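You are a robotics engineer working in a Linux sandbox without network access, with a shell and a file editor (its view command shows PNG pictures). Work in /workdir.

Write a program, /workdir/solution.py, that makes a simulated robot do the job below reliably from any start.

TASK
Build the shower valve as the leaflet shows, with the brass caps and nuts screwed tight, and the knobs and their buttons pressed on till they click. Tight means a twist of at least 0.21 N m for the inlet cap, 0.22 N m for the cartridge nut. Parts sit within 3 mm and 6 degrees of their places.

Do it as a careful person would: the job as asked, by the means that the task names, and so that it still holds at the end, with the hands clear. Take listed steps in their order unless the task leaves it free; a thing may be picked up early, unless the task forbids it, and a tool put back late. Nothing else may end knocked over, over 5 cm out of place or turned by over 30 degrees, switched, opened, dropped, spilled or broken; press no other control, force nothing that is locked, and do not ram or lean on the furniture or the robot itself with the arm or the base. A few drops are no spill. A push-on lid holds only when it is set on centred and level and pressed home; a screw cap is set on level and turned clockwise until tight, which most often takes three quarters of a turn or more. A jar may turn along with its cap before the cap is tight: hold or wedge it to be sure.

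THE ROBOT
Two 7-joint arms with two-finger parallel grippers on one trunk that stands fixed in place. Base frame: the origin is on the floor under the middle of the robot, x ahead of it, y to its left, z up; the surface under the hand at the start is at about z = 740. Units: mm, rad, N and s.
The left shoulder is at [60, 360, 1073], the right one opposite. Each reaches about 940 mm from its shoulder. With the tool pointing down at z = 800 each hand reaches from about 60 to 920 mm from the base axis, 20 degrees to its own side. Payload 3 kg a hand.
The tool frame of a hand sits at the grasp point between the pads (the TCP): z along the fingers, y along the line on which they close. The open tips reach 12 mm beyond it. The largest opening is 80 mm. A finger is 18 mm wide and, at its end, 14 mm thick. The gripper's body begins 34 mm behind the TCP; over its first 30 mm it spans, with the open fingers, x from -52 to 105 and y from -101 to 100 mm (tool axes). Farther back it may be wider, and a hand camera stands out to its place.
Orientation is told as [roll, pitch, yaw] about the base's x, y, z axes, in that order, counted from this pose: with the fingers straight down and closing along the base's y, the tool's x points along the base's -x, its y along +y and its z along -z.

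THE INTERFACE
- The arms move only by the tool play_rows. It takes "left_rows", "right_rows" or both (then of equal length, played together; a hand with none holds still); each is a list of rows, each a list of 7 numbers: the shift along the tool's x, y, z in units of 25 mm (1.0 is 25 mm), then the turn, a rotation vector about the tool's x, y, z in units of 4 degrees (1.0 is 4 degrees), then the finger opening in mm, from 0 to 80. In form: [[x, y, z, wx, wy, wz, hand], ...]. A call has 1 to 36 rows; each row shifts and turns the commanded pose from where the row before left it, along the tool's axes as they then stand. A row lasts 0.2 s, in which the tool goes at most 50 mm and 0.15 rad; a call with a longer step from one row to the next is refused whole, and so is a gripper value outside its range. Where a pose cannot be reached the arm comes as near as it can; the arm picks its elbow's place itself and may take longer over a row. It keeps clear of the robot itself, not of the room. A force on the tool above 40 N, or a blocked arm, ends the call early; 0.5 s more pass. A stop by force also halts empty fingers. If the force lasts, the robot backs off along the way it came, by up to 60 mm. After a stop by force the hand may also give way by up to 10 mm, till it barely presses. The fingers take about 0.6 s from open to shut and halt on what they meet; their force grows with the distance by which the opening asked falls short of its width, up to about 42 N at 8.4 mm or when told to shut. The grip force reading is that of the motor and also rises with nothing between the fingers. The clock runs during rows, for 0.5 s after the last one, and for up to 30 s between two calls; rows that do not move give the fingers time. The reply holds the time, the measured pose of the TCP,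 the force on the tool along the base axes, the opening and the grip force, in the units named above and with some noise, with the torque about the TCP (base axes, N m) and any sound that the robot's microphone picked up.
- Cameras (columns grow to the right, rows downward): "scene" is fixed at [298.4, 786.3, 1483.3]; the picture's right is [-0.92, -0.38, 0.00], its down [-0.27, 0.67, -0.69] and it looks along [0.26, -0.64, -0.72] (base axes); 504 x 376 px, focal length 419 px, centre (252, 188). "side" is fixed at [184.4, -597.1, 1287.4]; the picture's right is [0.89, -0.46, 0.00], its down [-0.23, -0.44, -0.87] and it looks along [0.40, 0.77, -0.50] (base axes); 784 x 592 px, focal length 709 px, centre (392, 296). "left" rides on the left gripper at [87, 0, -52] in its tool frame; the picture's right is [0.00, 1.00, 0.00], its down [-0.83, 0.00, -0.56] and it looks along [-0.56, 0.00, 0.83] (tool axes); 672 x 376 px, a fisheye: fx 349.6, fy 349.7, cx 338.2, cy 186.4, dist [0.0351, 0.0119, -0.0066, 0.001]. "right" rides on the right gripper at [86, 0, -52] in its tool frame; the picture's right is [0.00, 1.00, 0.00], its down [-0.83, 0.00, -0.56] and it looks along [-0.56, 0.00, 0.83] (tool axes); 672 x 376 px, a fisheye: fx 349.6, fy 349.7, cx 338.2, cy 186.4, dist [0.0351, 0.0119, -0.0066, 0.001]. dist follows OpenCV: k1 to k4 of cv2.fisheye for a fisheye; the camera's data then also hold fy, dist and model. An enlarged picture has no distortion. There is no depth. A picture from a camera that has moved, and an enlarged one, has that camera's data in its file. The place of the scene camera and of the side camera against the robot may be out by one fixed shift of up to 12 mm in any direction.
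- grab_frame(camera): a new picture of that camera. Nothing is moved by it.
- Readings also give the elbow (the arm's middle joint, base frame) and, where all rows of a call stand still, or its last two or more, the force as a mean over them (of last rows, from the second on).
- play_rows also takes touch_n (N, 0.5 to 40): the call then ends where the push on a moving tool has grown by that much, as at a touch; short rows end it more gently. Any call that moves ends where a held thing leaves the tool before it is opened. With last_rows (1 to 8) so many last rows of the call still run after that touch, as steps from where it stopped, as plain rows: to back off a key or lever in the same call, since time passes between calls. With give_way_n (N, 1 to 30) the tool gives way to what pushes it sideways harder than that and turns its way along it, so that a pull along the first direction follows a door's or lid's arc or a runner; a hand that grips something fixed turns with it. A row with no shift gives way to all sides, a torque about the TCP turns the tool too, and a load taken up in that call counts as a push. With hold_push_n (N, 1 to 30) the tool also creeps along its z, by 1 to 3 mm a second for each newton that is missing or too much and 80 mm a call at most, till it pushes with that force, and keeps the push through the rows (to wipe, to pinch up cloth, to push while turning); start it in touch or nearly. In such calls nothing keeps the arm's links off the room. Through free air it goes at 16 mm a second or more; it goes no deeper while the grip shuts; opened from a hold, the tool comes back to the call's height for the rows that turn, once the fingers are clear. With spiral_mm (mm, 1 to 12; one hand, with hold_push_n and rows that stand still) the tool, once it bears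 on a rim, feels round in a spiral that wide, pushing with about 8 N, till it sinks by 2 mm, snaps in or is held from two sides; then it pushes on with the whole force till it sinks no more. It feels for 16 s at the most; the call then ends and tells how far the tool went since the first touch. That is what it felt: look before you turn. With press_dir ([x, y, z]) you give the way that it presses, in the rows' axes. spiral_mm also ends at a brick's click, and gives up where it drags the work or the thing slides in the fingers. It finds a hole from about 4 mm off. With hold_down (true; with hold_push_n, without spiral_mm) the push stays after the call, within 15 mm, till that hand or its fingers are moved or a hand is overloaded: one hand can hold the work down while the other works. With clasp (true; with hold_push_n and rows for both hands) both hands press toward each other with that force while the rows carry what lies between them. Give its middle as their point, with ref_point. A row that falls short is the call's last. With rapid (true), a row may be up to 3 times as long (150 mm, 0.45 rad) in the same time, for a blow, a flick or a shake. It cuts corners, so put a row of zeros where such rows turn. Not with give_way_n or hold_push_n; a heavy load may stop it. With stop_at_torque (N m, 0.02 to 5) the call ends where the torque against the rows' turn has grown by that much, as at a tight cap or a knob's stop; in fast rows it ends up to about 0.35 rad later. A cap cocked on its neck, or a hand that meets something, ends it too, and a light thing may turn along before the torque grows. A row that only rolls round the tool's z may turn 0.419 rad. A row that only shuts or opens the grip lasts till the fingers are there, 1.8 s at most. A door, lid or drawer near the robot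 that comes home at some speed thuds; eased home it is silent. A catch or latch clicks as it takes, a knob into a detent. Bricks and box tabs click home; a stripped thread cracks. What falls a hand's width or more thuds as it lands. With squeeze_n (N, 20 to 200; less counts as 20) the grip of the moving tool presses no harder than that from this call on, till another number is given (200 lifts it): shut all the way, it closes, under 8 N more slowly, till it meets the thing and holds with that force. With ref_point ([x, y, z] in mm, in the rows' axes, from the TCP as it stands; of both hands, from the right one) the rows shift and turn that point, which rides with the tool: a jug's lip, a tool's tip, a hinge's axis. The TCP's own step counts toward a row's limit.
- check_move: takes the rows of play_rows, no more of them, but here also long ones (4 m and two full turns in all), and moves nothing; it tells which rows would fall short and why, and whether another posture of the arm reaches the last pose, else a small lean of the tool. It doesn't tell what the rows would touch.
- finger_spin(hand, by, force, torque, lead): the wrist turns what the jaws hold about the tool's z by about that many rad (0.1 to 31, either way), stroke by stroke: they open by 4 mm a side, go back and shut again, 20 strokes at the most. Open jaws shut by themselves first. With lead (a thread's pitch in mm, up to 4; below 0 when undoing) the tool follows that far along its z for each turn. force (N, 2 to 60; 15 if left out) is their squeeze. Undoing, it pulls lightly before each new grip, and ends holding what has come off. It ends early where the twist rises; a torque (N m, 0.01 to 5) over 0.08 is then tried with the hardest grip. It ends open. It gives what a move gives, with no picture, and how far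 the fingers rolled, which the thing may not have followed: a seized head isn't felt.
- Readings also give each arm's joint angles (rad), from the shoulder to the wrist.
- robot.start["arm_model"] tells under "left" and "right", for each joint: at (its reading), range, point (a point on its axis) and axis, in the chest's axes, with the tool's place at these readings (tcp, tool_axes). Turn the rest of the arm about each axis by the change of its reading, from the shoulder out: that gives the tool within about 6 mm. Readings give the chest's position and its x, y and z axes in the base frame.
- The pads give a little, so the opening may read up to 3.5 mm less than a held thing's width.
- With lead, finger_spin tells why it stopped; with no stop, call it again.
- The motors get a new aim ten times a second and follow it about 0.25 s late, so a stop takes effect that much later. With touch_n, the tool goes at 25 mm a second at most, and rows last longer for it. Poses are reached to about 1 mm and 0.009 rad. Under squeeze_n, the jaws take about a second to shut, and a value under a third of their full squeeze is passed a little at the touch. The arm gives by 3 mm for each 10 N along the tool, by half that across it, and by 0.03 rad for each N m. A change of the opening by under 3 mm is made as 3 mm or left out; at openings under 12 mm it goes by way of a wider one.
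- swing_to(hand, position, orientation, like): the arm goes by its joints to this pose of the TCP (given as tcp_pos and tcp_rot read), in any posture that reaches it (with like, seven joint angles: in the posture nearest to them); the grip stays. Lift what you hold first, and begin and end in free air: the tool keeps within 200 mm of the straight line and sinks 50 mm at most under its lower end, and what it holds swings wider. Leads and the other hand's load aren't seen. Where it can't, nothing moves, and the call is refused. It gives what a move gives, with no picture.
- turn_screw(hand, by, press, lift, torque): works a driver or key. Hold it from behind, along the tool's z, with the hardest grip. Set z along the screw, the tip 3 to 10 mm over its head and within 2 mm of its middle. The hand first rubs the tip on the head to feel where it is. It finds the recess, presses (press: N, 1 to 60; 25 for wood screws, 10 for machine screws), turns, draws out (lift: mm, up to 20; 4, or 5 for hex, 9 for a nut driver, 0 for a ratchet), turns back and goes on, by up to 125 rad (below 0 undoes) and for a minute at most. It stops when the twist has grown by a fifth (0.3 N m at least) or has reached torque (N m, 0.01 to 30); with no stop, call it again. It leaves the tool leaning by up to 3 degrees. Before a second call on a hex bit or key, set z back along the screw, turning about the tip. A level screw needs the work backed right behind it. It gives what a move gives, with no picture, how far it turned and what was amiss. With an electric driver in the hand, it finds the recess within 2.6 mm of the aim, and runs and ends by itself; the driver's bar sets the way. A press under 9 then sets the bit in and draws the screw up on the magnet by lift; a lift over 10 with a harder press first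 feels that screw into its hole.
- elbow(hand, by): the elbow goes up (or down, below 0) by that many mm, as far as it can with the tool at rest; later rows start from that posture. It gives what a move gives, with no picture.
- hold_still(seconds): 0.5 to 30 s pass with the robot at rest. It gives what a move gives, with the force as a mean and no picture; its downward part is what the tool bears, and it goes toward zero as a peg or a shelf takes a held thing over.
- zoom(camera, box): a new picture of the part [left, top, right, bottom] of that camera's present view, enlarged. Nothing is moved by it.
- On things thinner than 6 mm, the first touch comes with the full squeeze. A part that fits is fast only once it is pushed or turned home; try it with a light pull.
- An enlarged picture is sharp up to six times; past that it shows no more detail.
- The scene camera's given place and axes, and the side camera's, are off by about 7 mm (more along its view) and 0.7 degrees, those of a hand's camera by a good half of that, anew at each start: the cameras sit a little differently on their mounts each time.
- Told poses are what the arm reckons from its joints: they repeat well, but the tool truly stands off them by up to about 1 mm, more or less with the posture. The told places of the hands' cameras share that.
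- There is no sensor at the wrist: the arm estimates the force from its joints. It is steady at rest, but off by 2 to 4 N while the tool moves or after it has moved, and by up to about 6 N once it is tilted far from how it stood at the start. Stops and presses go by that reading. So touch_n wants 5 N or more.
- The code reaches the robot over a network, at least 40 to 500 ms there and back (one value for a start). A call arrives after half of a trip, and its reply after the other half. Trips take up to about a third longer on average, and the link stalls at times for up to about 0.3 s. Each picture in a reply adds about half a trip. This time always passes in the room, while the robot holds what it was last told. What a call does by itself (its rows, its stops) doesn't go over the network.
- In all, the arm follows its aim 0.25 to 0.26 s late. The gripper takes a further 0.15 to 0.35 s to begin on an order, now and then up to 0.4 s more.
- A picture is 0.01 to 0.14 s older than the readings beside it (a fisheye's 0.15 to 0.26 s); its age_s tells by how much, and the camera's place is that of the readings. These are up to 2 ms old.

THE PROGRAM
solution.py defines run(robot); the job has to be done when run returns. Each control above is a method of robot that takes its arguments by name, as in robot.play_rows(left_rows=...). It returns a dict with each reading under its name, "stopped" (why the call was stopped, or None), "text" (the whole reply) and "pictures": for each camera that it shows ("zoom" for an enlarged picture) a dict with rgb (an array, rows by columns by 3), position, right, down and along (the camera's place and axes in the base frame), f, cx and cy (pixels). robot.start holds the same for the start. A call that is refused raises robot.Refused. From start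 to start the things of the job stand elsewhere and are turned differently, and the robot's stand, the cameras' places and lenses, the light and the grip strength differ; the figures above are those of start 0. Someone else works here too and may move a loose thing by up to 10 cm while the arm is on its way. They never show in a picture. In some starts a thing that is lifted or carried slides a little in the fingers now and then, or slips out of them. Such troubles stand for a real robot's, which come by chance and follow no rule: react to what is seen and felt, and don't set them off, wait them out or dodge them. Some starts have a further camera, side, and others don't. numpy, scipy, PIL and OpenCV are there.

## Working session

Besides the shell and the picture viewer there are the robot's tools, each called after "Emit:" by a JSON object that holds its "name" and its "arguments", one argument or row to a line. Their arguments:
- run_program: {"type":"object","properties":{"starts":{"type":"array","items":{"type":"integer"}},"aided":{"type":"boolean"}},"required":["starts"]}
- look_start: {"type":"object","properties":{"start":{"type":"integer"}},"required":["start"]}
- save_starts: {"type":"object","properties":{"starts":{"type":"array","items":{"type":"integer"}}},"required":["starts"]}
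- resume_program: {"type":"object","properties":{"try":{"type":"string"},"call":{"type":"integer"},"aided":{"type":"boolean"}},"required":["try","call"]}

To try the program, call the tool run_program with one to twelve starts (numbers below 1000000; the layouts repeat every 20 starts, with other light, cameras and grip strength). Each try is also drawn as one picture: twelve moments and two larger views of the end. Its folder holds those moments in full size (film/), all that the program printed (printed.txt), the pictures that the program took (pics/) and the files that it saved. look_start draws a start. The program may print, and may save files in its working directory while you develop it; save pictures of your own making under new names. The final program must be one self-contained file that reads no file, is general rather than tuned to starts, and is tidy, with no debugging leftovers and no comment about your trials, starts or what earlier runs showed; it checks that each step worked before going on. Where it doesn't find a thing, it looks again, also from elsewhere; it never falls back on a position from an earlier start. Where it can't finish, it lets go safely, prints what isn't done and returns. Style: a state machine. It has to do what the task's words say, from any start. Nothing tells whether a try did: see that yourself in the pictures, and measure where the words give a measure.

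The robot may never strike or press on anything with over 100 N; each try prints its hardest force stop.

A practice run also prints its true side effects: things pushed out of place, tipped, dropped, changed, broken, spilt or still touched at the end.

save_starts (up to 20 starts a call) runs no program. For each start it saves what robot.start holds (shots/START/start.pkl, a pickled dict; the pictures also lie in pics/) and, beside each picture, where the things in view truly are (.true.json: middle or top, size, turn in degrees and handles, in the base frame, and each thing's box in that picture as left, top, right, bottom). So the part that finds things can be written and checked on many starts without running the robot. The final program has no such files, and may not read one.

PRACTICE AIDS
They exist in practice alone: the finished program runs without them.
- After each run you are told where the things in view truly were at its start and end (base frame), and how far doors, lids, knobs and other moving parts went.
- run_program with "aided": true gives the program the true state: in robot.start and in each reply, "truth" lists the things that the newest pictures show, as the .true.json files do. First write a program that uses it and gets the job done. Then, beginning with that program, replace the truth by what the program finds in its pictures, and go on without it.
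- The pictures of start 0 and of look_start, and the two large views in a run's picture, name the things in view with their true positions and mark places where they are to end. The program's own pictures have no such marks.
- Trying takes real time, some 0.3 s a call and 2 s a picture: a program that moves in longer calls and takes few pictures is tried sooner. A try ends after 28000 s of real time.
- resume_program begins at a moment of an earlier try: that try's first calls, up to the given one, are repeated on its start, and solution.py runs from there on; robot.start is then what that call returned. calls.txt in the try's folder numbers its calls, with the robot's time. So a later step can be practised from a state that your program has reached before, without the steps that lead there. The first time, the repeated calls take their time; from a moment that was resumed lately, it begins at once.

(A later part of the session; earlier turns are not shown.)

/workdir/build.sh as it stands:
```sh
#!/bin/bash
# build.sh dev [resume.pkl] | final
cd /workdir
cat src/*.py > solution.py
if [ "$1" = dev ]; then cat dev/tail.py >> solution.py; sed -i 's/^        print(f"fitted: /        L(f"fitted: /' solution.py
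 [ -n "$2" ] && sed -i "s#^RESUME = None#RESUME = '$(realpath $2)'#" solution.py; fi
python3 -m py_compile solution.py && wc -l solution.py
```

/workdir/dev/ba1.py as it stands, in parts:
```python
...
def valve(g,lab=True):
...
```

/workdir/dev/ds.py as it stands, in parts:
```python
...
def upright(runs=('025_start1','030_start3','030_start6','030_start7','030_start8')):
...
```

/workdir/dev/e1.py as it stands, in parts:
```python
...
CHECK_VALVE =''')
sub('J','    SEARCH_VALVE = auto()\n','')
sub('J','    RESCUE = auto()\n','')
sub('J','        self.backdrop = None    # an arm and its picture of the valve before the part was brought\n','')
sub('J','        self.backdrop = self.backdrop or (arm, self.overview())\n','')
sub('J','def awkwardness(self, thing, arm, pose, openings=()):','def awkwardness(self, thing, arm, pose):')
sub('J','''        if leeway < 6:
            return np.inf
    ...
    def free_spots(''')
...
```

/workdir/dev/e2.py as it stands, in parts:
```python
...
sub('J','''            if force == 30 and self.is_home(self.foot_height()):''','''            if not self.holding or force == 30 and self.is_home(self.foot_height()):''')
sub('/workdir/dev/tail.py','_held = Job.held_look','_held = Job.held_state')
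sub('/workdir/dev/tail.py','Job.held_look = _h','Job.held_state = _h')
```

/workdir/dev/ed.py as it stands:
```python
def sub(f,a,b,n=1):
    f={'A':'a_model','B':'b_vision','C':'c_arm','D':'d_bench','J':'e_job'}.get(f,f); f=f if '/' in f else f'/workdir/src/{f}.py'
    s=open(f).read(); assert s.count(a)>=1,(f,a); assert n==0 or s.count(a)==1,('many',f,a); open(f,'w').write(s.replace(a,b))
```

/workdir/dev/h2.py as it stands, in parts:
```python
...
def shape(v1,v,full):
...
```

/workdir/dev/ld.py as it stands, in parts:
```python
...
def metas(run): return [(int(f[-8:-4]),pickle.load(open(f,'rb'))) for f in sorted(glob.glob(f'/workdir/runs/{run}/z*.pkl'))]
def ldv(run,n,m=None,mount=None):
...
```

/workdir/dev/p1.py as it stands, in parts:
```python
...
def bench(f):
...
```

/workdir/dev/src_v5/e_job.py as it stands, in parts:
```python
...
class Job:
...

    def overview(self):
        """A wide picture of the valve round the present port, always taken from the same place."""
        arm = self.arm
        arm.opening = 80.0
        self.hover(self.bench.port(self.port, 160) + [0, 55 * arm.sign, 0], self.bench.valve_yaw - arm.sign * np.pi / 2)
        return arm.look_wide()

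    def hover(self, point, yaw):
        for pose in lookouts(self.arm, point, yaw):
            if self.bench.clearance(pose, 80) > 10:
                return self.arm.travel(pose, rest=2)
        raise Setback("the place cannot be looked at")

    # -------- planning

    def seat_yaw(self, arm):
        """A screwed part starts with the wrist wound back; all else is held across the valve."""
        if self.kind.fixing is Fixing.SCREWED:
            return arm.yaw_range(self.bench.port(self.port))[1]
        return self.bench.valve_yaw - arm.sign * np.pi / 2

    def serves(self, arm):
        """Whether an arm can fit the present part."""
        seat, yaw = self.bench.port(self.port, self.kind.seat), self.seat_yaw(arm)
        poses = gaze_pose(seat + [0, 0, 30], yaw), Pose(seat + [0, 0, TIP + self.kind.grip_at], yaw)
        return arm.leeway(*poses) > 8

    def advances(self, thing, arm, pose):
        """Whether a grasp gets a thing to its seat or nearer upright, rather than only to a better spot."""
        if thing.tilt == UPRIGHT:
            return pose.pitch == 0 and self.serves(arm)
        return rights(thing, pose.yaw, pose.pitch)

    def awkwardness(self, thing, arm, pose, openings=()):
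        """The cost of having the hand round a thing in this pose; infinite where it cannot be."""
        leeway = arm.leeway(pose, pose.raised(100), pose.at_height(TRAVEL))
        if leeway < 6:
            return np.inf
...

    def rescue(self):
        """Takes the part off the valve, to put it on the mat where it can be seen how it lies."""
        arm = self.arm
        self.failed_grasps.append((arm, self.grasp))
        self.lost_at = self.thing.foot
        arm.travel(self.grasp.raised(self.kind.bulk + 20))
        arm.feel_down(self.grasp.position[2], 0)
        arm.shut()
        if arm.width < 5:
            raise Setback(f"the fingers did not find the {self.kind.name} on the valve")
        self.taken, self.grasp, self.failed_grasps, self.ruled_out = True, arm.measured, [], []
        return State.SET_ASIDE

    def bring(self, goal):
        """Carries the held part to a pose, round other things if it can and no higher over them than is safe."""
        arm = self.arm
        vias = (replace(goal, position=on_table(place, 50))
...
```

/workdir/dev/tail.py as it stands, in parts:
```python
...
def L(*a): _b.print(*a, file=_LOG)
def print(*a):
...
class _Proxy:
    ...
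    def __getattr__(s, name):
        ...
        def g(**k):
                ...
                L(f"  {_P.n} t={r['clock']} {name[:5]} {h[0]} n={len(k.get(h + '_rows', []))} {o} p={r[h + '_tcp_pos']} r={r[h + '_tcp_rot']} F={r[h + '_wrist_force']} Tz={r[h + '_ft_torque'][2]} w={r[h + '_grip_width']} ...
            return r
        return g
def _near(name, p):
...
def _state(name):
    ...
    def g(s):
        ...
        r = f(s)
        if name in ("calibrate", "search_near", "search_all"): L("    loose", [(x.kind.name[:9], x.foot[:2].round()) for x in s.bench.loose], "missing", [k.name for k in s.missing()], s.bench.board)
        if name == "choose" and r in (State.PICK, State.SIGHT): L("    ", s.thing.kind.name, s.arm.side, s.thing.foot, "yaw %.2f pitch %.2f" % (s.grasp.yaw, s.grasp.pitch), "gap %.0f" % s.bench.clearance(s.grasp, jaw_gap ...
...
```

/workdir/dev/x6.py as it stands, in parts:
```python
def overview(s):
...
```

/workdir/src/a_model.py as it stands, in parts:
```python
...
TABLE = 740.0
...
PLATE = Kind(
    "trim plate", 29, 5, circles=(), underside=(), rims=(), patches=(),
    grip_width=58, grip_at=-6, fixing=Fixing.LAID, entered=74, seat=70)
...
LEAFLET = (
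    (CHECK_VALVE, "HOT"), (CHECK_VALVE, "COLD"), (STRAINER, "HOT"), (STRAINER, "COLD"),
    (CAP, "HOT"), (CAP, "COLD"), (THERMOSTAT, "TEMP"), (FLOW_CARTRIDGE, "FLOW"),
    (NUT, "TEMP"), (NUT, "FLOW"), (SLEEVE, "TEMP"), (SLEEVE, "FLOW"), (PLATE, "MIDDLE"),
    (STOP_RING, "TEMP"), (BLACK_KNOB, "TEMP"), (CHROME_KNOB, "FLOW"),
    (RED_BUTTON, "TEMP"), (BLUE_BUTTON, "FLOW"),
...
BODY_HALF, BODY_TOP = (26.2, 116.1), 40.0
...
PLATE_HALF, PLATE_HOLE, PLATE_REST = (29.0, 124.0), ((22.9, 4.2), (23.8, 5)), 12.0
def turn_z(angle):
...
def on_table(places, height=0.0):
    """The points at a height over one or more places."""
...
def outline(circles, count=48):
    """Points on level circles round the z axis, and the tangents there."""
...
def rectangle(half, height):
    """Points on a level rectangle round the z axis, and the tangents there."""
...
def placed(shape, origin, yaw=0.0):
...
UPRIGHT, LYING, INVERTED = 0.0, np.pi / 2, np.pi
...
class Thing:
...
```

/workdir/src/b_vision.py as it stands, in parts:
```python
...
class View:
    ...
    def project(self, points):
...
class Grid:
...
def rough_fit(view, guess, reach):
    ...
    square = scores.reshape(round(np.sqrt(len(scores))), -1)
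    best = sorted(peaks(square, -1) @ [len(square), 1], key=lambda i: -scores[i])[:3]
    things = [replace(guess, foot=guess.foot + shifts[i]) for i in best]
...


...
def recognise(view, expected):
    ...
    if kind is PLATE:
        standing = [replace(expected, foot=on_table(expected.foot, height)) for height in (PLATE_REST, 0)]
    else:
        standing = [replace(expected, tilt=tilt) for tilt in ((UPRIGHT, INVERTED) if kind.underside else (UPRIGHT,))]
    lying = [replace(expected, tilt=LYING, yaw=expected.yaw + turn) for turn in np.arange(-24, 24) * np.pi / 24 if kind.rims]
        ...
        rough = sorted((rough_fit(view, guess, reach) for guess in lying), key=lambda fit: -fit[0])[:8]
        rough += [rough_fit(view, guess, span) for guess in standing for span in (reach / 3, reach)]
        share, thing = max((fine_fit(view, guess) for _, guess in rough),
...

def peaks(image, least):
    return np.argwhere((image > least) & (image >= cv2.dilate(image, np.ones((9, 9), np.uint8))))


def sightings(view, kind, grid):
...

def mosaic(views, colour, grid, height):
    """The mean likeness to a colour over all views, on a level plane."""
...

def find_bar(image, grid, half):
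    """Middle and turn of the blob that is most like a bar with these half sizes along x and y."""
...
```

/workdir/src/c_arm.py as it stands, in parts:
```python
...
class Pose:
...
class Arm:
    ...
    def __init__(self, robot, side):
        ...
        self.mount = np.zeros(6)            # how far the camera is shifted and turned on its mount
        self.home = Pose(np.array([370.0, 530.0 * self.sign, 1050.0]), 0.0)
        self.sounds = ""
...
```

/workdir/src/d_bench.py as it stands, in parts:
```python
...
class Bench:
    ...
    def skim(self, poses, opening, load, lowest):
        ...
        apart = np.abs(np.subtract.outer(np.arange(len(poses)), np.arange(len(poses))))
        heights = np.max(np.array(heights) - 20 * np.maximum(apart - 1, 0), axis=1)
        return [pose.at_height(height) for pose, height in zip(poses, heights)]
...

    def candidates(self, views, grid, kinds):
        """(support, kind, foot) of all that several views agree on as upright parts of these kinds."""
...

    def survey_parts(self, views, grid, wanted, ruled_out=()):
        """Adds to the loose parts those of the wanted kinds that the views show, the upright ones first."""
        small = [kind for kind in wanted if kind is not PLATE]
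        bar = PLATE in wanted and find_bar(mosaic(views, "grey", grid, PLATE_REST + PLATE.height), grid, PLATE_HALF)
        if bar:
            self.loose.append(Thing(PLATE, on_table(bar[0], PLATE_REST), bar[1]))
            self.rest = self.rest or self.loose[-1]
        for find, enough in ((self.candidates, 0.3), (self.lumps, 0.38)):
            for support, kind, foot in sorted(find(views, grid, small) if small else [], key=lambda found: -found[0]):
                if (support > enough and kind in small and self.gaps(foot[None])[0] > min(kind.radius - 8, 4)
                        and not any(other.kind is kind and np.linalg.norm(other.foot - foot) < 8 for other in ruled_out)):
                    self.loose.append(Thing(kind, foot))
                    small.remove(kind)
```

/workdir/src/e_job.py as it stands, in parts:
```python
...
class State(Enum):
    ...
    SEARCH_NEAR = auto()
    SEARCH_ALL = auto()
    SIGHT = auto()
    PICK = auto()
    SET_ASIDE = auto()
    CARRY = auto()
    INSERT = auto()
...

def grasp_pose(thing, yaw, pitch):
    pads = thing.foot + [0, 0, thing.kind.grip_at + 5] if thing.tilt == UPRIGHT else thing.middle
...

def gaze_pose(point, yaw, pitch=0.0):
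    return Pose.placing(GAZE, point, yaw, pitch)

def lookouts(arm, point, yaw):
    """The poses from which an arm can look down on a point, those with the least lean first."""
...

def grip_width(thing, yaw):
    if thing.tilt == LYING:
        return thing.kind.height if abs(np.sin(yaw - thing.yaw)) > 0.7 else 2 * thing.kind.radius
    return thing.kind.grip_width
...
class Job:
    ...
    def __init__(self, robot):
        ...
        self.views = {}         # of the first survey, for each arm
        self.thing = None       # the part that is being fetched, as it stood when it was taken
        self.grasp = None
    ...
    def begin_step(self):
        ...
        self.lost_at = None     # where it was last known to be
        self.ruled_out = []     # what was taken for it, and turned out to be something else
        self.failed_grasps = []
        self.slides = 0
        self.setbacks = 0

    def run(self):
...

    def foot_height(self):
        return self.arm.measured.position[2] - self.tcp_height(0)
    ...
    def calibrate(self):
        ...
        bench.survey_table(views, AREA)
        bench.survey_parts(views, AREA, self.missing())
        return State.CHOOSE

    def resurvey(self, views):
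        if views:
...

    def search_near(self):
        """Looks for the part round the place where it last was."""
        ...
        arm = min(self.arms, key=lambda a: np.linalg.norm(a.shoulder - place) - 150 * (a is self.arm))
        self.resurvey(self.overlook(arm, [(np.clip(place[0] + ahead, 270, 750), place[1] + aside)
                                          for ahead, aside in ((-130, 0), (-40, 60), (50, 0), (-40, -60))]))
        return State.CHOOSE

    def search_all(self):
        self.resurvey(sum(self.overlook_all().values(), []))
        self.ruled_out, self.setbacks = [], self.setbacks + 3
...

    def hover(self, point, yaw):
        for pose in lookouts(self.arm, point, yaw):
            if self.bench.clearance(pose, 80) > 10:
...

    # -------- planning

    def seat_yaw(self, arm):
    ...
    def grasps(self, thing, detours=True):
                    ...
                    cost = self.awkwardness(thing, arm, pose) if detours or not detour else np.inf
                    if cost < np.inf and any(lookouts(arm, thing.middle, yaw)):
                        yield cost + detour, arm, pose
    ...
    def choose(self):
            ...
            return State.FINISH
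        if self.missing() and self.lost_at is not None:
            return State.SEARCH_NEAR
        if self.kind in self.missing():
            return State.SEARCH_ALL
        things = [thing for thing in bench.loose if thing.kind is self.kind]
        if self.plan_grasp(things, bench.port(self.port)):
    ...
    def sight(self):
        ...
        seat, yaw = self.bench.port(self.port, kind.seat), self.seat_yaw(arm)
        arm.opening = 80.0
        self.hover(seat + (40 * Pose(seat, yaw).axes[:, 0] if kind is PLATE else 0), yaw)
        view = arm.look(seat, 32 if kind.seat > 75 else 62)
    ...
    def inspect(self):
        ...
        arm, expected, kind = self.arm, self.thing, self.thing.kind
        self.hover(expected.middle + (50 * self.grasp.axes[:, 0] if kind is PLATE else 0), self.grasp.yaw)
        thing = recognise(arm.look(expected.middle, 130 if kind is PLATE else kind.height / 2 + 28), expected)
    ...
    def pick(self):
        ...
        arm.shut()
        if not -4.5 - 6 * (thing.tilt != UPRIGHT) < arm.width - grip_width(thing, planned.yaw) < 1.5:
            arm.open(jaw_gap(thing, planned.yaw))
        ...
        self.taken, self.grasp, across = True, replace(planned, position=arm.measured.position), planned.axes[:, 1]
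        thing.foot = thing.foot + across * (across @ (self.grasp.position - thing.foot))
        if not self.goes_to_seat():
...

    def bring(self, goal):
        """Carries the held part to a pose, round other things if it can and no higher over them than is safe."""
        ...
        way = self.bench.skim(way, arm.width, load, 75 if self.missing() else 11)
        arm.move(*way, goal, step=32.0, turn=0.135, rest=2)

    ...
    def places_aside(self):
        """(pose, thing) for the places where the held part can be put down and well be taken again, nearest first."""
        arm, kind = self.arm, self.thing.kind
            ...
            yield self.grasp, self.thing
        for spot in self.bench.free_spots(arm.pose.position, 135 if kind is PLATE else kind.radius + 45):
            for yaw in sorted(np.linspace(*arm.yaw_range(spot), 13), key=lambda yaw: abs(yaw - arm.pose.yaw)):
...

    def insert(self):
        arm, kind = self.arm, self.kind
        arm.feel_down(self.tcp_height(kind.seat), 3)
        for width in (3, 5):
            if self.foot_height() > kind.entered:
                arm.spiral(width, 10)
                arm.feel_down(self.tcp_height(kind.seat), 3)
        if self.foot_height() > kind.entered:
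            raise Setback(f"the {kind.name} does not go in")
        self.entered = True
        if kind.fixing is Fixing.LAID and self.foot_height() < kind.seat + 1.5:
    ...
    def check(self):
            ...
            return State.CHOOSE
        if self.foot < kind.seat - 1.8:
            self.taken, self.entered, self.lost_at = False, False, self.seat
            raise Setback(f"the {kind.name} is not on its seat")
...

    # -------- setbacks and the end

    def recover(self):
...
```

View /workdir/dev/o.png

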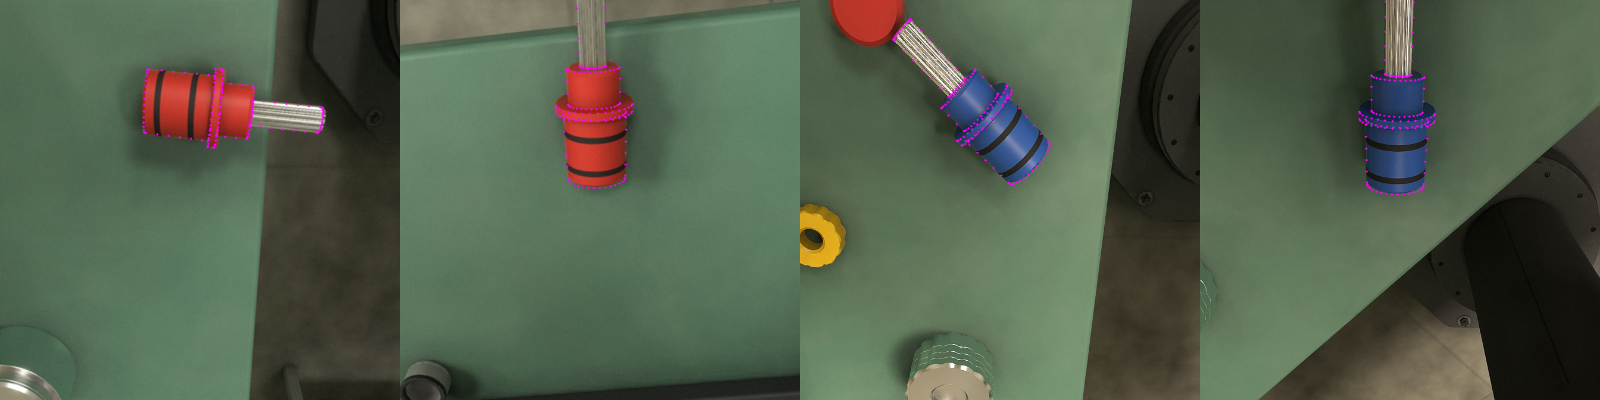

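```bash
cd /workdir/dev && cat > e3.py <<'E'
from ed import sub
def cut(f,a,b,new=''):
    p=f'/workdir/src/{f}.py'; s=open(p).read(); i=s.index(a); j=s.index(b,i) if b else len(s); open(p,'w').write(s[:i]+new+s[j:])
# ---- vision
cut('b_vision','def mosaic(','def find_bar(','''def mosaic(views, colour, grid, height, masks=None, unseen=0.0):
    """The mean likeness to a colour over all views, on a level plane. Masks hold NaN for the pixels to leave out."""
    flats = np.array([view.flatten(view.likeness(colour) + mask, grid, height)
                      for view, mask in zip(views, masks or [0] * len(views))])
    count = np.isfinite(flats).sum(axis=0)
    return np.where(count > 0, np.nansum(flats, axis=0) / np.maximum(count, 1), unseen)


def changes(before, after, grid, height):
    """The cells of a level plane where a view shows something that an earlier one did not, shadows aside."""
    old, new = (view.flatten(view.blurred(1.0), grid, height) for view in (before, after))
    near = np.ones((5, 5), np.uint8)
    change = np.nan_to_num(new - np.clip(new, cv2.erode(old, near), cv2.dilate(old, near)))
    shade = cv2.medianBlur(change.mean(axis=2), 5).clip(-0.25, 0)
    return (np.linalg.norm(change - shade[..., None], axis=2) > 0.12) & (mosaic([after], "mat", grid, height) < 0.5)


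''')
# ---- bench
cut('d_bench','    def candidates(',None,'''    def survey_parts(self, views, grid, wanted, ruled_out=()):
        """Adds to the loose parts those of the wanted kinds that several views agree on as standing upright."""
        small = [kind for kind in wanted if kind is not PLATE]
        bar = PLATE in wanted and find_bar(mosaic(views, "grey", grid, PLATE_REST + PLATE.height), grid, PLATE_HALF)
        if bar:
            self.loose.append(Thing(PLATE, on_table(bar[0], PLATE_REST), bar[1]))
            self.rest = self.rest or self.loose[-1]
        found = [(support, Thing(kind, foot)) for kind in dict.fromkeys(small) for support, foot in standing(views, kind, grid)]
        for support, thing in sorted(found, key=lambda found: -found[0]):
            doubted = any(other.kind is thing.kind and np.linalg.norm(other.foot - thing.foot) < 8 for other in ruled_out)
            if support > 0.3 and thing.kind in small and self.has_room(thing) and not doubted:
                self.loose.append(thing)
                small.remove(thing.kind)

    def has_room(self, thing):
        return self.gaps(thing.foot[None])[0] > min(thing.kind.radius - 8, 4)

    def silhouettes(self, view):
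        """An image that is NaN where a view shows a known thing, and 0 elsewhere."""
        posts, boxes = self.solids()
        prisms = [(outline([(radius + 2, 0)], 12)[0] + middle, top) for middle, radius, top in posts]
        prisms += [(placed(rectangle(np.add(half, 2), 0), middle, yaw)[0], top) for middle, yaw, half, top in boxes]
        image = np.zeros(view.log.shape[:2], np.float32)
        for points, top in prisms:
            pixels = view.project(np.vstack([on_table(points), on_table(points, top)]))
            cv2.fillConvexPoly(image, cv2.convexHull(pixels.clip(-5000, 5000).astype(np.int32)), np.nan)
        return image

    def suspects(self, views, grid, wanted):
        """Guesses at tipped or hemmed-in parts: patches of their colour and size that no known thing accounts for."""
        masks, found = [self.silhouettes(view) for view in views], []
        for kind in dict.fromkeys(kind for kind in wanted if kind is not PLATE):
            colour = mosaic(views, kind.patches[0][3], grid, kind.radius, masks)
            mat = mosaic(views, "mat", grid, kind.radius, masks, unseen=0.9)
            fit = (ring_mean(colour, 0, 0.9 * kind.radius, grid.step)
                   * ring_mean(mat, 1.4 * kind.radius + 4, 1.4 * kind.radius + 12, grid.step) ** 2)
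            guesses = (Thing(kind, on_table(grid.place(cell))) for cell in peaks(fit, 0.2))
            found += [guess for guess in guesses if self.has_room(guess)][:3]
        return found

    def intruder(self, before, after, kind):
        """The places covered by a part that has come to lie on or against the valve between two views, if one has."""
        grid = Grid(self.valve[:2] - (100, 190), self.valve[:2] + (100, 190), 0.5)
        changed = changes(before, after, grid, BODY_TOP)
        cells = on_table(grid.place(np.argwhere(changed)), BODY_TOP)
        for cell in peaks(ring_mean(changed.astype(np.float32), 0, kind.radius, grid.step), 0.15):
            ray = np.outer(np.linspace(0, 1.2, 400), on_table(grid.place(cell), BODY_TOP) - after.position) + after.position
            free = np.minimum(self.gaps(ray), ray[:, 2] - TABLE) > 0.8 * min(kind.radius, kind.middle)
            middle = ray[free.argmin()]
            if all(np.hypot(*(thing.foot - middle)[:2]) > thing.kind.radius + 5 for thing in self.loose):
                cover = after.position + (cells - after.position) * free.argmin() * 1.2 / 400
                return cover[np.linalg.norm(cover - middle, axis=1) < np.hypot(kind.radius, kind.middle) + 3]
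        return None
''')
sub('B','''def mosaic(views''','''def standing(views, kind, grid):
    """(support, foot) of all that several views agree on as an upright part of this kind."""
    seen = sorted(((score, place, i) for i, view in enumerate(views) for score, place in sightings(view, kind, grid)),
                  key=lambda s: -s[0])
    while seen:
        near = [s for s in seen if np.linalg.norm(s[1] - seen[0][1]) < 11]
        seen = [s for s in seen if np.linalg.norm(s[1] - near[0][1]) >= 11]
        foot = on_table(np.median([s[1] for s in near], axis=0))
        rim = outline([(kind.radius + 4, kind.height)], 8)[0] + foot
        showing = sum(view.shows(view.project(rim)).all() for view in views)
        scores = {i: score / (1 + np.sum((place - foot[:2]) ** 2) / 16) for score, place, i in reversed(near)}
        yield sum(scores.values()) / (max(showing, len(scores)) + 0.5), foot


def mosaic(views''')
sub('B','''def peaks(image, least):
    return np.argwhere((image > least) & (image >= cv2.dilate(image, np.ones((9, 9), np.uint8))))''','''def peaks(image, least):
    """The cells where an image has a peak, the highest first."""
    cells = np.argwhere((image > least) & (image >= cv2.dilate(image, np.ones((9, 9), np.uint8))))
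    return cells[np.argsort(-image[tuple(cells.T)])]''')
sub('B','''    best = sorted(peaks(square, -1) @ [len(square), 1], key=lambda i: -scores[i])[:3]''','''    best = peaks(square, -1)[:3] @ [len(square), 1]''')
sub('B','''        standing = [replace(expected, foot''','''        on_end = [replace(expected, foot''')
sub('B','''        standing = [replace(expected, tilt''','''        on_end = [replace(expected, tilt''')
sub('B','for guess in standing for span','for guess in on_end for span')
sub('D','np.array(heights) - 20 *','np.array(heights) - 34 *')
sub('C','np.array([370.0, 530.0 * self.sign, 1050.0])','np.array([250.0, 640.0 * self.sign, 1050.0])')
# ---- job
sub('J','arm.move(*way, goal, step=32.0, turn=0.135, rest=2)','arm.move(*way, goal, step=42.0, turn=0.135, rest=2)')
sub('J','    SEARCH_ALL = auto()\n','    SEARCH_VALVE = auto()\n    SEARCH_ALL = auto()\n    EXAMINE = auto()\n')
sub('J','    SET_ASIDE = auto()\n','    RESCUE = auto()\n    SET_ASIDE = auto()\n')
sub('J','''        self.thing = None       # the part''','''        self.suspects = []      # what may be a part that was not found standing upright
        self.thing = None       # the part''')
sub('J','''        self.ruled_out = []     #''','''        self.backdrop = None    # an arm and its picture of the valve before the part was brought
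        self.ruled_out = []     #''')
cut('e_job','def grasp_pose(','def gaze_pose(','''def by_its_ends(thing, yaw):
    return thing.tilt == LYING and abs(np.sin(yaw - thing.yaw)) > 0.7


def grasp_pose(thing, yaw, pitch):
    kind = thing.kind
    pads = thing.foot + [0, 0, kind.grip_at + 5] if thing.tilt == UPRIGHT else thing.middle
    if by_its_ends(thing, yaw):
        pads = pads + (kind.height / 2 - kind.middle) * thing.axes[:, 2]
    return off_table(Pose.placing(np.array([0, 0, TIP - 5]), pads, yaw, pitch))


''')
sub('J','return thing.kind.height if abs(np.sin(yaw - thing.yaw)) > 0.7 else','return thing.kind.height if by_its_ends(thing, yaw) else')
sub('J','across @ (self.grasp.position - thing.foot))','across @ (self.grasp.position - planned.position))')
sub('J','''        bench.survey_parts(views, AREA, self.missing())
        return State.CHOOSE
''','''        self.take_stock(views)
        return State.CHOOSE
''')
cut('e_job','    def resurvey(','    def search_near(','''    def take_stock(self, views):
        if views:
            self.bench.forget(views)
            self.bench.survey_parts(views, AREA, self.missing(), self.ruled_out)
            self.suspects = self.bench.suspects(views, AREA, self.missing())

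''')
sub('J','''        self.resurvey(self.overlook(arm, [(np.clip(place[0] + ahead, 270, 750), place[1] + aside)
                                          for''','''        self.take_stock(self.overlook(arm, [(np.clip(place[0] + ahead, 270, 750), place[1] + aside)
                                            for''')
sub('J','self.resurvey(sum(','self.take_stock(sum(')
sub('J','''    def search_all(self):''','''    def overview(self):
        """A wide picture of the valve round the present port, always taken from the same place."""
        arm = self.arm
        arm.opening = 80.0
        self.hover(self.bench.port(self.port, 160) + [0, 55 * arm.sign, 0], self.bench.valve_yaw - arm.sign * np.pi / 2)
        return arm.look_wide()

    def pinches(self, cover):
        """(cost, pose, opening) of the ways to take whatever covers some places, each as deep as the valve allows."""
        arm, kind, middle = self.arm, self.kind, cover.mean(axis=0)
        low, high = arm.yaw_range(middle)
        yaws = self.bench.valve_yaw + np.arange(-24, 25) * np.pi / 12
        for yaw in yaws[(yaws > low) & (yaws < high)]:
            near, far = np.percentile(cover @ turn_z(yaw), (2, 98), axis=0)
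            width = np.clip(far[1] - near[1], min(kind.height, 2 * kind.radius), 64)
            for aside in (0, -4, 4, -8, 8):
                pose = off_table(Pose(on_table(turn_z(yaw) @ ((near + far) / 2 + [aside, 0, 0])), yaw))
                while pose.position[2] < TRAVEL and min(self.bench.clearance(pose, width + extra) for extra in (-3, 16)) < 3:
                    pose = pose.raised(2)
                shallow = pose.position[2] - TIP - middle[2] + 6
                failures = sum(abs(failed.yaw - yaw) < 0.4 for _, failed in self.failed_grasps)
                if shallow < kind.radius + 6 and arm.leeway(pose, pose.at_height(TRAVEL)) > 6:
                    yield max(shallow, 0) + abs(aside) / 2 + width / 4 + 6 * failures, pose, width + 16

    def search_valve(self):
        """Looks whether the part has come to lie on the valve."""
        if self.backdrop is not None:
            arm, before = self.backdrop
            self.use(arm)
            cover = self.bench.intruder(before, self.overview(), self.kind)
            options = [] if cover is None else list(self.pinches(cover))
            if options:
                _, self.grasp, arm.opening = min(options, key=lambda option: option[0])
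                return State.RESCUE
        return State.SEARCH_ALL

    def search_all(self):''')
sub('J','''    def hover(self, point, yaw):''','''    def examine(self):
        """Takes a close look at the next suspect."""
        guess = self.suspects.pop(0)
        if guess.kind in self.missing() and self.bench.has_room(guess):
            for arm in sorted(self.arms, key=lambda arm: arm is not self.arm):
                for yaw in np.mean(arm.yaw_range(guess.foot)) + np.array([0.8, -0.8, 2.3, -2.3]) * arm.sign:
                    point = guess.middle + 25 * Pose(guess.middle, yaw).axes[:, 0]
                    if self.lookout(arm, point, yaw):
                        self.use(arm)
                        self.hover(point, yaw)
                        thing = recognise(arm.look(guess.middle, guess.kind.height / 2 + 28), guess)
                        self.bench.loose += [thing] if thing and self.bench.has_room(thing) else []
                        return State.CHOOSE
        return State.CHOOSE

    def lookout(self, arm, point, yaw):
        """The pose with the least lean from which an arm can look down on a point; None if there is none."""
        poses = (gaze_pose(point, yaw, pitch) for pitch in (0.0, 0.26, -0.26, 0.52))
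        return next((pose for pose in poses
                     if arm.leeway(pose, pose.at_height(TRAVEL)) > 3 and self.bench.clearance(pose, 80) > 10), None)

    def hover(self, point, yaw):''')
cut('e_job','        for pose in lookouts(self.arm, point, yaw):','\n    # -------- planning','''        pose = self.lookout(self.arm, point, yaw)
        if pose is None:
            raise Setback("the place cannot be looked at")
        self.arm.travel(pose, rest=2)
''')
cut('e_job','def lookouts(','def grip_width(','''def gaze_point(thing, yaw):
    """Where to look so that a thing is wholly in the picture."""
    return thing.middle + (50 if thing.kind is PLATE else 25 * (thing.tilt == LYING)) * Pose(thing.foot, yaw).axes[:, 0]


''')
sub('J','if cost < np.inf and any(lookouts(arm, thing.middle, yaw)):','if cost < np.inf and self.lookout(arm, gaze_point(thing, yaw), yaw):')
sub('J','self.hover(expected.middle + (50 * self.grasp.axes[:, 0] if kind is PLATE else 0), self.grasp.yaw)','self.hover(gaze_point(expected, self.grasp.yaw), self.grasp.yaw)')
sub('J','''        if self.missing() and self.lost_at is not None:
            return State.SEARCH_NEAR
        if self.kind in self.missing():
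            return State.SEARCH_ALL
''','''        if self.suspects:
            return State.EXAMINE
        if self.missing() and self.lost_at is not None:
            return State.SEARCH_NEAR
        if self.kind in self.missing():
            return State.SEARCH_VALVE
''')
sub('J','''        arm.opening = 80.0
        self.hover(seat +''','''        self.backdrop = self.backdrop or (arm, self.overview())
        arm.opening = 80.0
        self.hover(seat +''')
sub('J','''    def bring(self, goal):''','''    def rescue(self):
        """Takes the part off the valve, to put it on the mat where it can be seen how it lies."""
        arm, kind = self.arm, self.kind
        self.failed_grasps.append((arm, self.grasp))
        self.lost_at = self.grasp.position
        arm.travel(self.grasp.at_height(TRAVEL))
        arm.feel_down(self.grasp.position[2], 0)
        arm.shut(24)
        if arm.width < 5:
            arm.open(kind.grip_width)
            raise Setback(f"the fingers did not find the {kind.name} on the valve")
        self.taken, self.grasp, self.ruled_out = True, arm.measured, []
        self.thing = Thing(kind, self.grasp.position - [0, 0, TIP + SAG])
        return State.SET_ASIDE

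    def bring(self, goal):''')
sub('J','''        for spot in self.bench.free_spots(arm.pose.position, 135''','''        halfway = (arm.pose.position + self.bench.port(self.port)) / 2
        for spot in self.bench.free_spots(halfway, 135''')
sub('J','''the held part can be put down and well be taken again, nearest first."""''','''the held part can be put down and well be taken again."""''')
cut('e_job','    def insert(self):','        if self.foot_height() > kind.entered:\n            raise','''    def insert(self):
        """Lowers the part, and feels round for its seat if it lands on a rim."""
        arm, kind = self.arm, self.kind
        arm.feel_down(self.tcp_height(kind.seat), 3)
        for width in (3, 5):
            centred = np.hypot(*(arm.measured.position + arm.measured_axes @ self.hold - self.seat)[:2]) < 4
            if self.foot_height() > kind.entered and centred and self.grips(self.thing, 0):
                arm.spiral(width, 10)
                arm.feel_down(self.tcp_height(kind.seat), 3)
''')
sub('J','''    def foot_height(self):''','''    def grips(self, thing, yaw):
        """Whether the grip is as wide as it has to be round a thing."""
        return -4.5 - 6 * (thing.tilt != UPRIGHT) < self.arm.width - grip_width(thing, yaw) < 1.5

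    def foot_height(self):''')
sub('J','if not -4.5 - 6 * (thing.tilt != UPRIGHT) < arm.width - grip_width(thing, planned.yaw) < 1.5:','if not self.grips(thing, planned.yaw):')
cut('e_job','        if self.foot < kind.seat - 1.8:\n            self.taken','\n    # -------- setbacks','''        if not kind.seat < self.foot < kind.entered or self.retakes == 3:
            self.taken, self.entered, self.tight, self.retakes = False, False, False, 0
            self.lost_at = self.seat if self.foot < kind.seat else None
            raise Setback(f"the {kind.name} is not on its seat")
        print(f"the {kind.name} is not home yet, {self.foot - kind.seat:.1f} mm over its seat")
        self.retakes += 1
        return State.RETAKE

    def retake(self):
        """Takes hold again of a part that is in its seat without being home."""
        arm, kind = self.arm, self.kind
        self.thing = Thing(kind, on_table(self.seat, self.foot), self.bench.valve_yaw)
        self.grasp = grasp_pose(self.thing, self.seat_yaw(arm), 0.0)
        self.entered, arm.opening = True, jaw_gap(self.thing, self.grasp.yaw)
        arm.travel(self.grasp.raised(kind.height + 4))
        if arm.feel_down(self.grasp.position[2], 0):
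            raise Setback(f"the hand met something beside the {kind.name}")
        arm.open(kind.grip_width + 2)
        arm.shut()
        if not self.grips(self.thing, 0):
            raise Setback(f"the fingers did not find the {kind.name} on its seat")
        return State.INSERT
''')
sub('J','''        self.slides = 0
''','''        self.slides = 0
        self.retakes = 0
''')
sub('/workdir/dev/tail.py','''        return r
    setattr''','''        if name in ("calibrate", "search_near", "search_all") and s.suspects: L("    suspects", [(x.kind.name[:9], x.foot[:2].round()) for x in s.suspects])
        if name == "search_valve" and r is State.RESCUE: L("    rescue at", (s.grasp.position - [0, 0, TIP] - s.bench.port(s.port)), "yaw %.2f opening %.0f" % (s.grasp.yaw, s.arm.opening), "truth-found", _near(s.kind.name, s.grasp.position - [0, 0, TIP]))
        return r
    setattr''')
sub('/workdir/dev/tail.py','[(x.kind.name[:9], x.foot[:2].round()) for x in s.bench.loose], "missing", [k.name for k in s.missing()], s.bench.board)','"missing", [k.name for k in s.missing()], [(x.kind.name[:9], x.foot[:2].round()) for x in s.bench.loose])')
E
python3 e3.py && cd .. && ./build.sh final && cd dev && cat > r1.py <<'E'
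from p1 import *
class R: pass
def mkjob(b,side,n):
    j=Job.__new__(Job); j.bench=b; j.begin_step(); a=Arm.__new__(Arm); a.side=side; a.sign=1 if side=='left' else -1; a.shoulder=np.array([60.,360*a.sign,1073]); j.arm=a; return j
ims=[]
for arg in sys.argv[1:]:
    run,n0,n1=arg.split(':'); n0,n1=int(n0),int(n1)
    sf=[f for f in sorted(glob.glob(f'/workdir/runs/{run}/s[0-9]*.pkl')) if int(f[-8:-4])<=n1][-1]
    b,n=bench(sf); kind=LEAFLET[n][0]; v0,v1=ldv(run,n0),ldv(run,n1)
    grid = Grid(b.valve[:2] - (100, 190), b.valve[:2] + (100, 190), 0.5); ch=changes(v0,v1,grid,BODY_TOP)
    c=b.intruder(v0,v1,kind); print(arg,kind.name,None if c is None else (c.mean(0),np.ptp(c,axis=0)), [(t['centre'],t['tilt']) for t in v1.m['truth'] if t['name']==kind.name])
    im=np.nan_to_num(v1.flatten(v1.rgb.astype(np.float32),grid,BODY_TOP)).astype(np.uint8); im2=im//2; im2[ch]=255
    if c is not None:
        j=mkjob(b,v1.m['side'],n); t0=time.time(); O=sorted(j.pinches(c),key=lambda o:o[0]); print(len(O),'%.1fs'%(time.time()-t0),[(round(float(o[0]),1),o[1].position-[0,0,TIP],round(float(o[1].yaw),2),round(float(o[2]))) for o in O[:2]])
        if O:
            _,p,w=O[0]; P=p.position+finger_points(w)@p.axes.T; P=P[P[:,2]<P[:,2].min()+1]; Q=v1.position+(P-v1.position)*(TABLE+BODY_TOP-v1.position[2])/(P[:,2:]-v1.position[2])
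            for q in (Q[:,:2]-grid.low)/grid.step: cv2.circle(im,(int(q[1]),int(q[0])),2,(255,0,255),-1)
    ims.append(np.hstack([im[60:340],im2[60:340]]))
Image.fromarray(np.vstack(ims)).save('o.png')
E
python3 r1.py 044_start52:628:663 046_start62:1316:1351 046_start63:510:568 046_start60:590:626
```

```text
1687 solution.py
044_start52:628:663 cartridge nut (array([497.87, -56.67, 817.33]), array([37.36, 39.12,  0.  ])) [([498.0, -46.0, 800.0], 117), ([567.0, -486.0, 748.0], 0)]
49 18.5s [(7.6, array([497.22, -58.62, 811.5 ]), -0.26, 46), (7.6, array([497.22, -58.62, 811.5 ]), 2.88, 46)]
046_start62:1316:1351 stop ring (array([642.83,  23.95, 744.23]), array([28.38, 30.05,  0.  ])) [([642.0, 24.0, 745.0], 0)]
0 13.5s []
046_start63:510:568 inlet cap None [([530.0, 98.0, 796.0], 0), ([386.0, -454.0, 756.0], 90)]
046_start60:590:626 inlet cap None [([630.0, 198.0, 796.0], 0), ([560.0, 307.0, 755.0], 89)]
numpy/_core/_methods.py:134: RuntimeWarning: overflow encountered in reduce
  ret = umr_sum(arr, axis, dtype, out, keepdims, where=where)
numpy/linalg/_linalg.py:2828: RuntimeWarning: overflow encountered in multiply
  s = (x.conj() * x).real
```

View /workdir/dev/o.png

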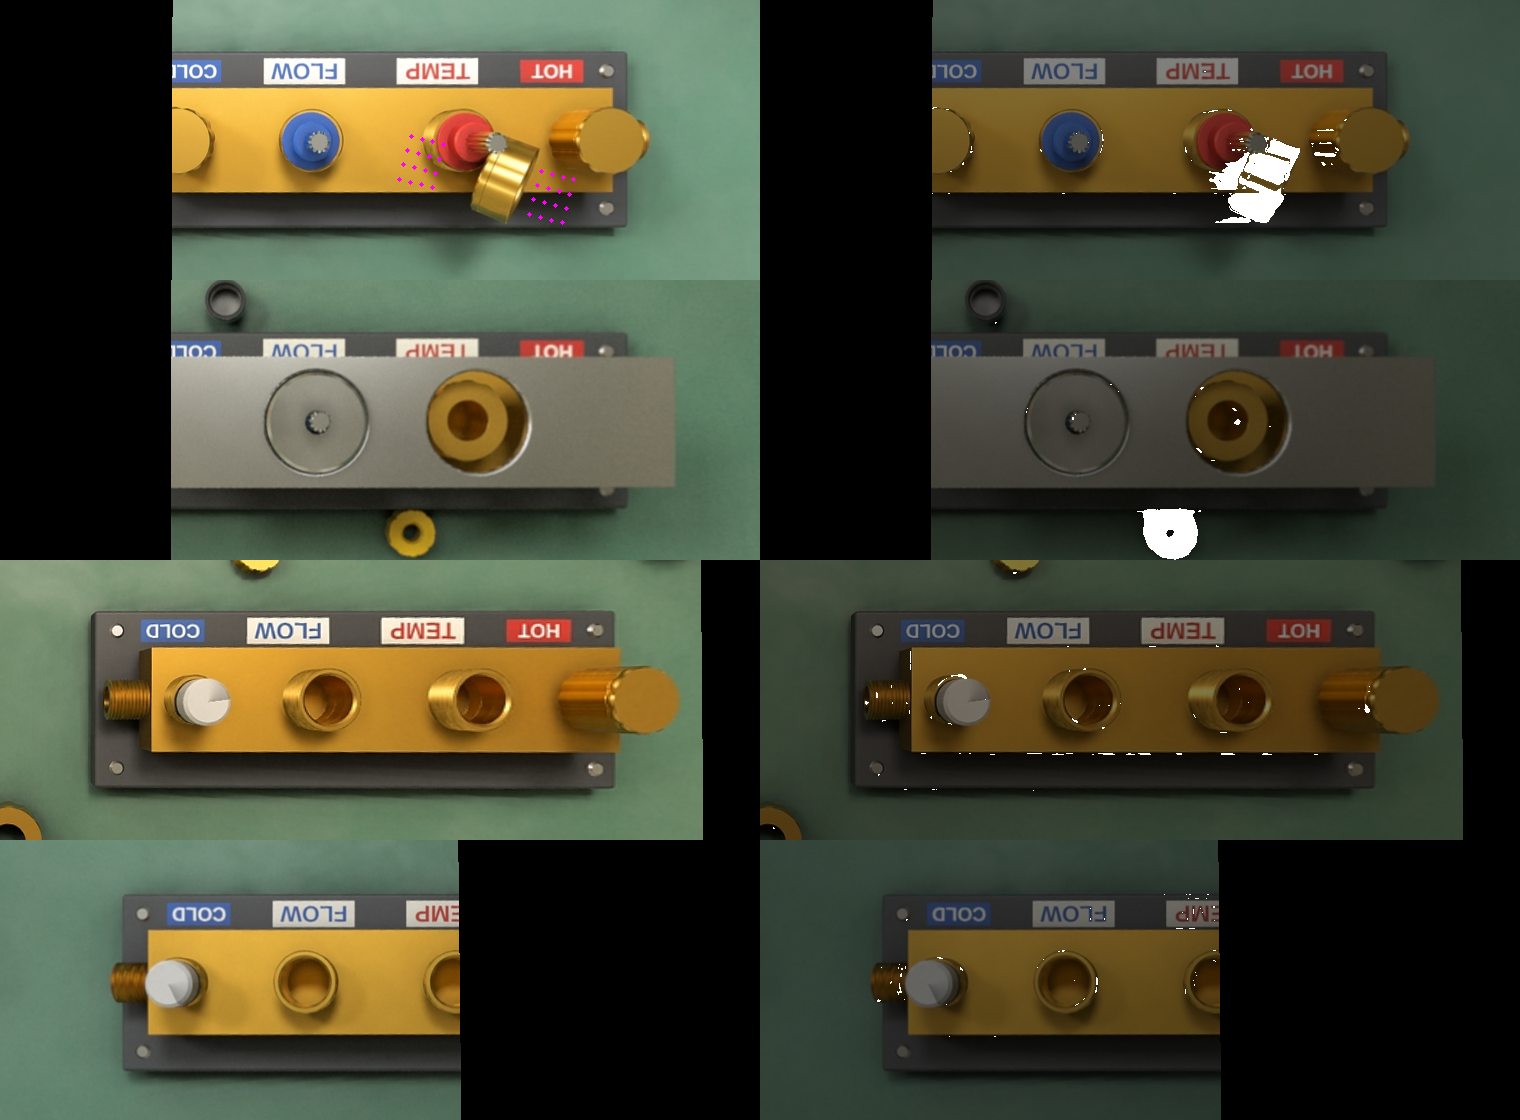

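```bash
cd /workdir/dev && cat > e4.py <<'E'
from ed import sub
from e3cut import cut
cut('d_bench','    def intruder(',None,'''    def backing(self, eye, points):
        """The heights at which the lines of sight through some points meet the valve or the mat."""
        heights = np.arange(110.0, -1, -2)
        rays = along_sight(eye, points[:, None], heights[:, None])
        return heights[((self.gaps(rays.reshape(-1, 3)).reshape(len(points), -1) <= 0) | (heights == 0)).argmax(axis=1)]

    def intruder(self, before, after, kind):
        """The places covered by a part that has come to lie on or against the valve between two views, if one has."""
        grid = Grid(self.valve[:2] - (100, 190), self.valve[:2] + (100, 190), 0.5)
        changed = changes(before, after, grid, BODY_TOP)
        cells = on_table(grid.place(np.argwhere(changed)), BODY_TOP)
        for peak in peaks(ring_mean(changed.astype(np.float32), 0, kind.radius, grid.step), 0.15):
            cover = cells[np.linalg.norm(cells[:, :2] - grid.place(peak), axis=1) < np.hypot(kind.radius, kind.middle) + 3]
            base = np.percentile(self.backing(after.position, cover[::10]), 65)
            cover = along_sight(after.position, cover, base + (kind.radius + kind.middle) / 2)
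            if all(np.hypot(*(thing.foot - cover.mean(axis=0))[:2]) > thing.kind.radius + 5 for thing in self.loose):
                return cover
        return None
''')
sub('D','''class Bench:''','''def along_sight(eye, points, height):
    """Where the lines of sight through some points pass a height."""
    return eye + (points - eye) * (TABLE + height - eye[2]) / (points[..., 2:] - eye[2])


class Bench:''')
cut('b_vision','    old, new = (view.flatten(view.blurred','\n\ndef find_bar','''    old, new = (np.nan_to_num(view.flatten(view.blurred(1.0), grid, height)) for view in (before, after))
    near = np.ones((5, 5), np.uint8)
    change = new - np.clip(new, cv2.erode(old, near), cv2.dilate(old, near))
    shade = cv2.medianBlur(change.mean(axis=2), 5).clip(-0.25, 0)
    bare = mosaic([after], "mat", grid, height, unseen=1.0) > 0.5
    return (np.linalg.norm(change - shade[..., None], axis=2) > 0.12) & (old[..., 0] > 0) & ~bare
''')
cut('e_job','    def pinches(','    def search_valve(','''    def pinches(self, cover):
        """(cost, pose, opening) of the ways to take whatever covers some places, each as deep as the valve allows."""
        arm, kind, middle = self.arm, self.kind, cover.mean(axis=0)
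        low, high = arm.yaw_range(middle)
        yaws = self.bench.valve_yaw + np.arange(-24, 25) * np.pi / 12
        for yaw, aside in product(yaws[(yaws > low) & (yaws < high)], (0, -4, 4, -8, 8)):
            near, far = np.percentile(cover @ turn_z(yaw), (2, 98), axis=0)
            width = np.clip(far[1] - near[1], min(kind.height, 2 * kind.radius), 64)
            level = Pose(turn_z(yaw) @ ((near + far) / 2 + [aside, 0, TIP]), yaw)
            failures = sum(abs(failed.yaw - yaw) < 0.4 for _, failed in self.failed_grasps)
            for lift in range(-18, int(kind.middle), 3):
                pose = off_table(level.raised(lift))
                if all(self.bench.clearance(pose, width + extra) > 2.5 for extra in (-3, 16)):
                    if arm.leeway(pose, pose.at_height(TRAVEL)) > 6:
                        yield max(lift, -9) + abs(aside) / 2 + width / 4 + 6 * failures, pose, width + 16
                    break

''')
sub('A','from functools import lru_cache\n','from functools import lru_cache\nfrom itertools import product\n')
E
cat > e3cut.py <<'E'
def cut(f,a,b,new=''):
    p=f'/workdir/src/{f}.py'; s=open(p).read(); i=s.index(a); j=s.index(b,i) if b else len(s); open(p,'w').write(s[:i]+new+s[j:])
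E
python3 e4.py; python3 r1.py 044_start52:628:663 046_start62:1316:1351 | cut -c1-260
cat > r5.py <<'E'
from p1 import *
# suspects on the search views after practice drops
import re
for run in sys.argv[1:]:
    M=metas(run); S=sorted(glob.glob(f'/workdir/runs/{run}/s[0-9]*.pkl')); groups=[]
    for n,m in M:
        if m['state']=='search_near' and m['tcp'][2]>1055:
            if groups and n-groups[-1][-1][0]<6: groups[-1].append((n,m))
            else: groups.append([(n,m)])
    for g in groups:
        b,n=bench([f for f in S if int(f[-8:-4])<=g[0][0]][-1]); V=[ldv(run,*x) for x in g]
        def missing():
            k=[k for k,_ in LEAFLET[n:]]
            for t in b.loose: k.remove(t.kind)
            return k
        t0=time.time(); b.forget(V); b.survey_parts(V,AREA,missing()); Q=b.suspects(V,AREA,missing()); T={(t['name'],tuple(t['centre'])):t for v in V for t in v.m['truth']}.values()
        d=lambda x:min([np.hypot(*(np.array(t['centre'])-x.foot)[:2]) for t in T if t['name']==x.kind.name]+[999])
        print(run[4:],g[0][0],'%.0fs'%(time.time()-t0),[k.name[:9] for k in missing()],[(x.kind.name[:9],int(d(x))) for x in Q],'WRONG'*any(d(x)>12 and d(x)<999 for x in b.loose if x.kind is LEAFLET[n][0] and any(v.shows(v.project(x.foot)) for v in V)))
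E
python3 r5.py 046_start60 046_start61 046_start62 046_start63 2>&1 | grep -v "\[\] \[\] $"
```

```text
044_start52:628:663 cartridge nut (array([500.23, -47.89, 793.75]), array([40.13, 41.08,  0.  ])) [([498.0, -46.0, 800.0], 117), ([567.0, -486.0, 748.0], 0)]
6 2.2s [(9.9, array([498.92, -48.98, 793.75]), 1.05, 56), (11.9, array([500.92, -45.51, 793.75]), 1.05, 56)]
046_start62:1316:1351 stop ring (array([641.72,  22.55, 748.88]), array([28.01, 29.66,  0.  ])) [([642.0, 24.0, 745.0], 0)]
0 1.9s []
start60 175 1s ['check val'] [('check val', 1), ('check val', 126), ('check val', 193)] 
start60 261 1s ['check val'] [('check val', 3), ('check val', 275), ('check val', 184)] 
start60 614 1s ['inlet cap'] [] 
start60 834 1s ['thermosta'] [('thermosta', 12)] 
start60 859 1s ['thermosta'] [('thermosta', 13)] 
start60 884 1s ['thermosta'] [('thermosta', 11)] 
start60 910 1s ['thermosta'] [('thermosta', 12)] 
start60 934 1s ['thermosta'] [('thermosta', 11)] 
start60 956 1s ['thermosta'] [('thermosta', 11)] 
start61 145 1s ['check val'] [('check val', 1), ('check val', 418), ('check val', 251)] 
start61 303 1s ['check val'] [('check val', 153), ('check val', 250), ('check val', 247)] 
start61 324 0s ['check val'] [('check val', 2), ('check val', 111), ('check val', 277)] 
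start62 211 2s ['check val'] [('check val', 1), ('check val', 179), ('check val', 387)] 
start62 256 2s ['check val'] [('check val', 1), ('check val', 235), ('check val', 387)] 
start62 710 1s ['thermosta'] [('thermosta', 15)] 
start62 730 1s ['thermosta'] [('thermosta', 15)] 
start62 1173 1s ['chrome sl'] [('chrome sl', 333), ('chrome sl', 482), ('chrome sl', 371)] 
start62 1340 1s ['stop ring'] [('stop ring', 2)] 
start63 147 1s ['check val'] [('check val', 2), ('check val', 276), ('check val', 413)] 
start63 556 1s ['inlet cap'] [] 
start63 836 1s ['flow cart'] [('flow cart', 11)] 
start63 857 1s ['flow cart'] [('flow cart', 11)] 
```

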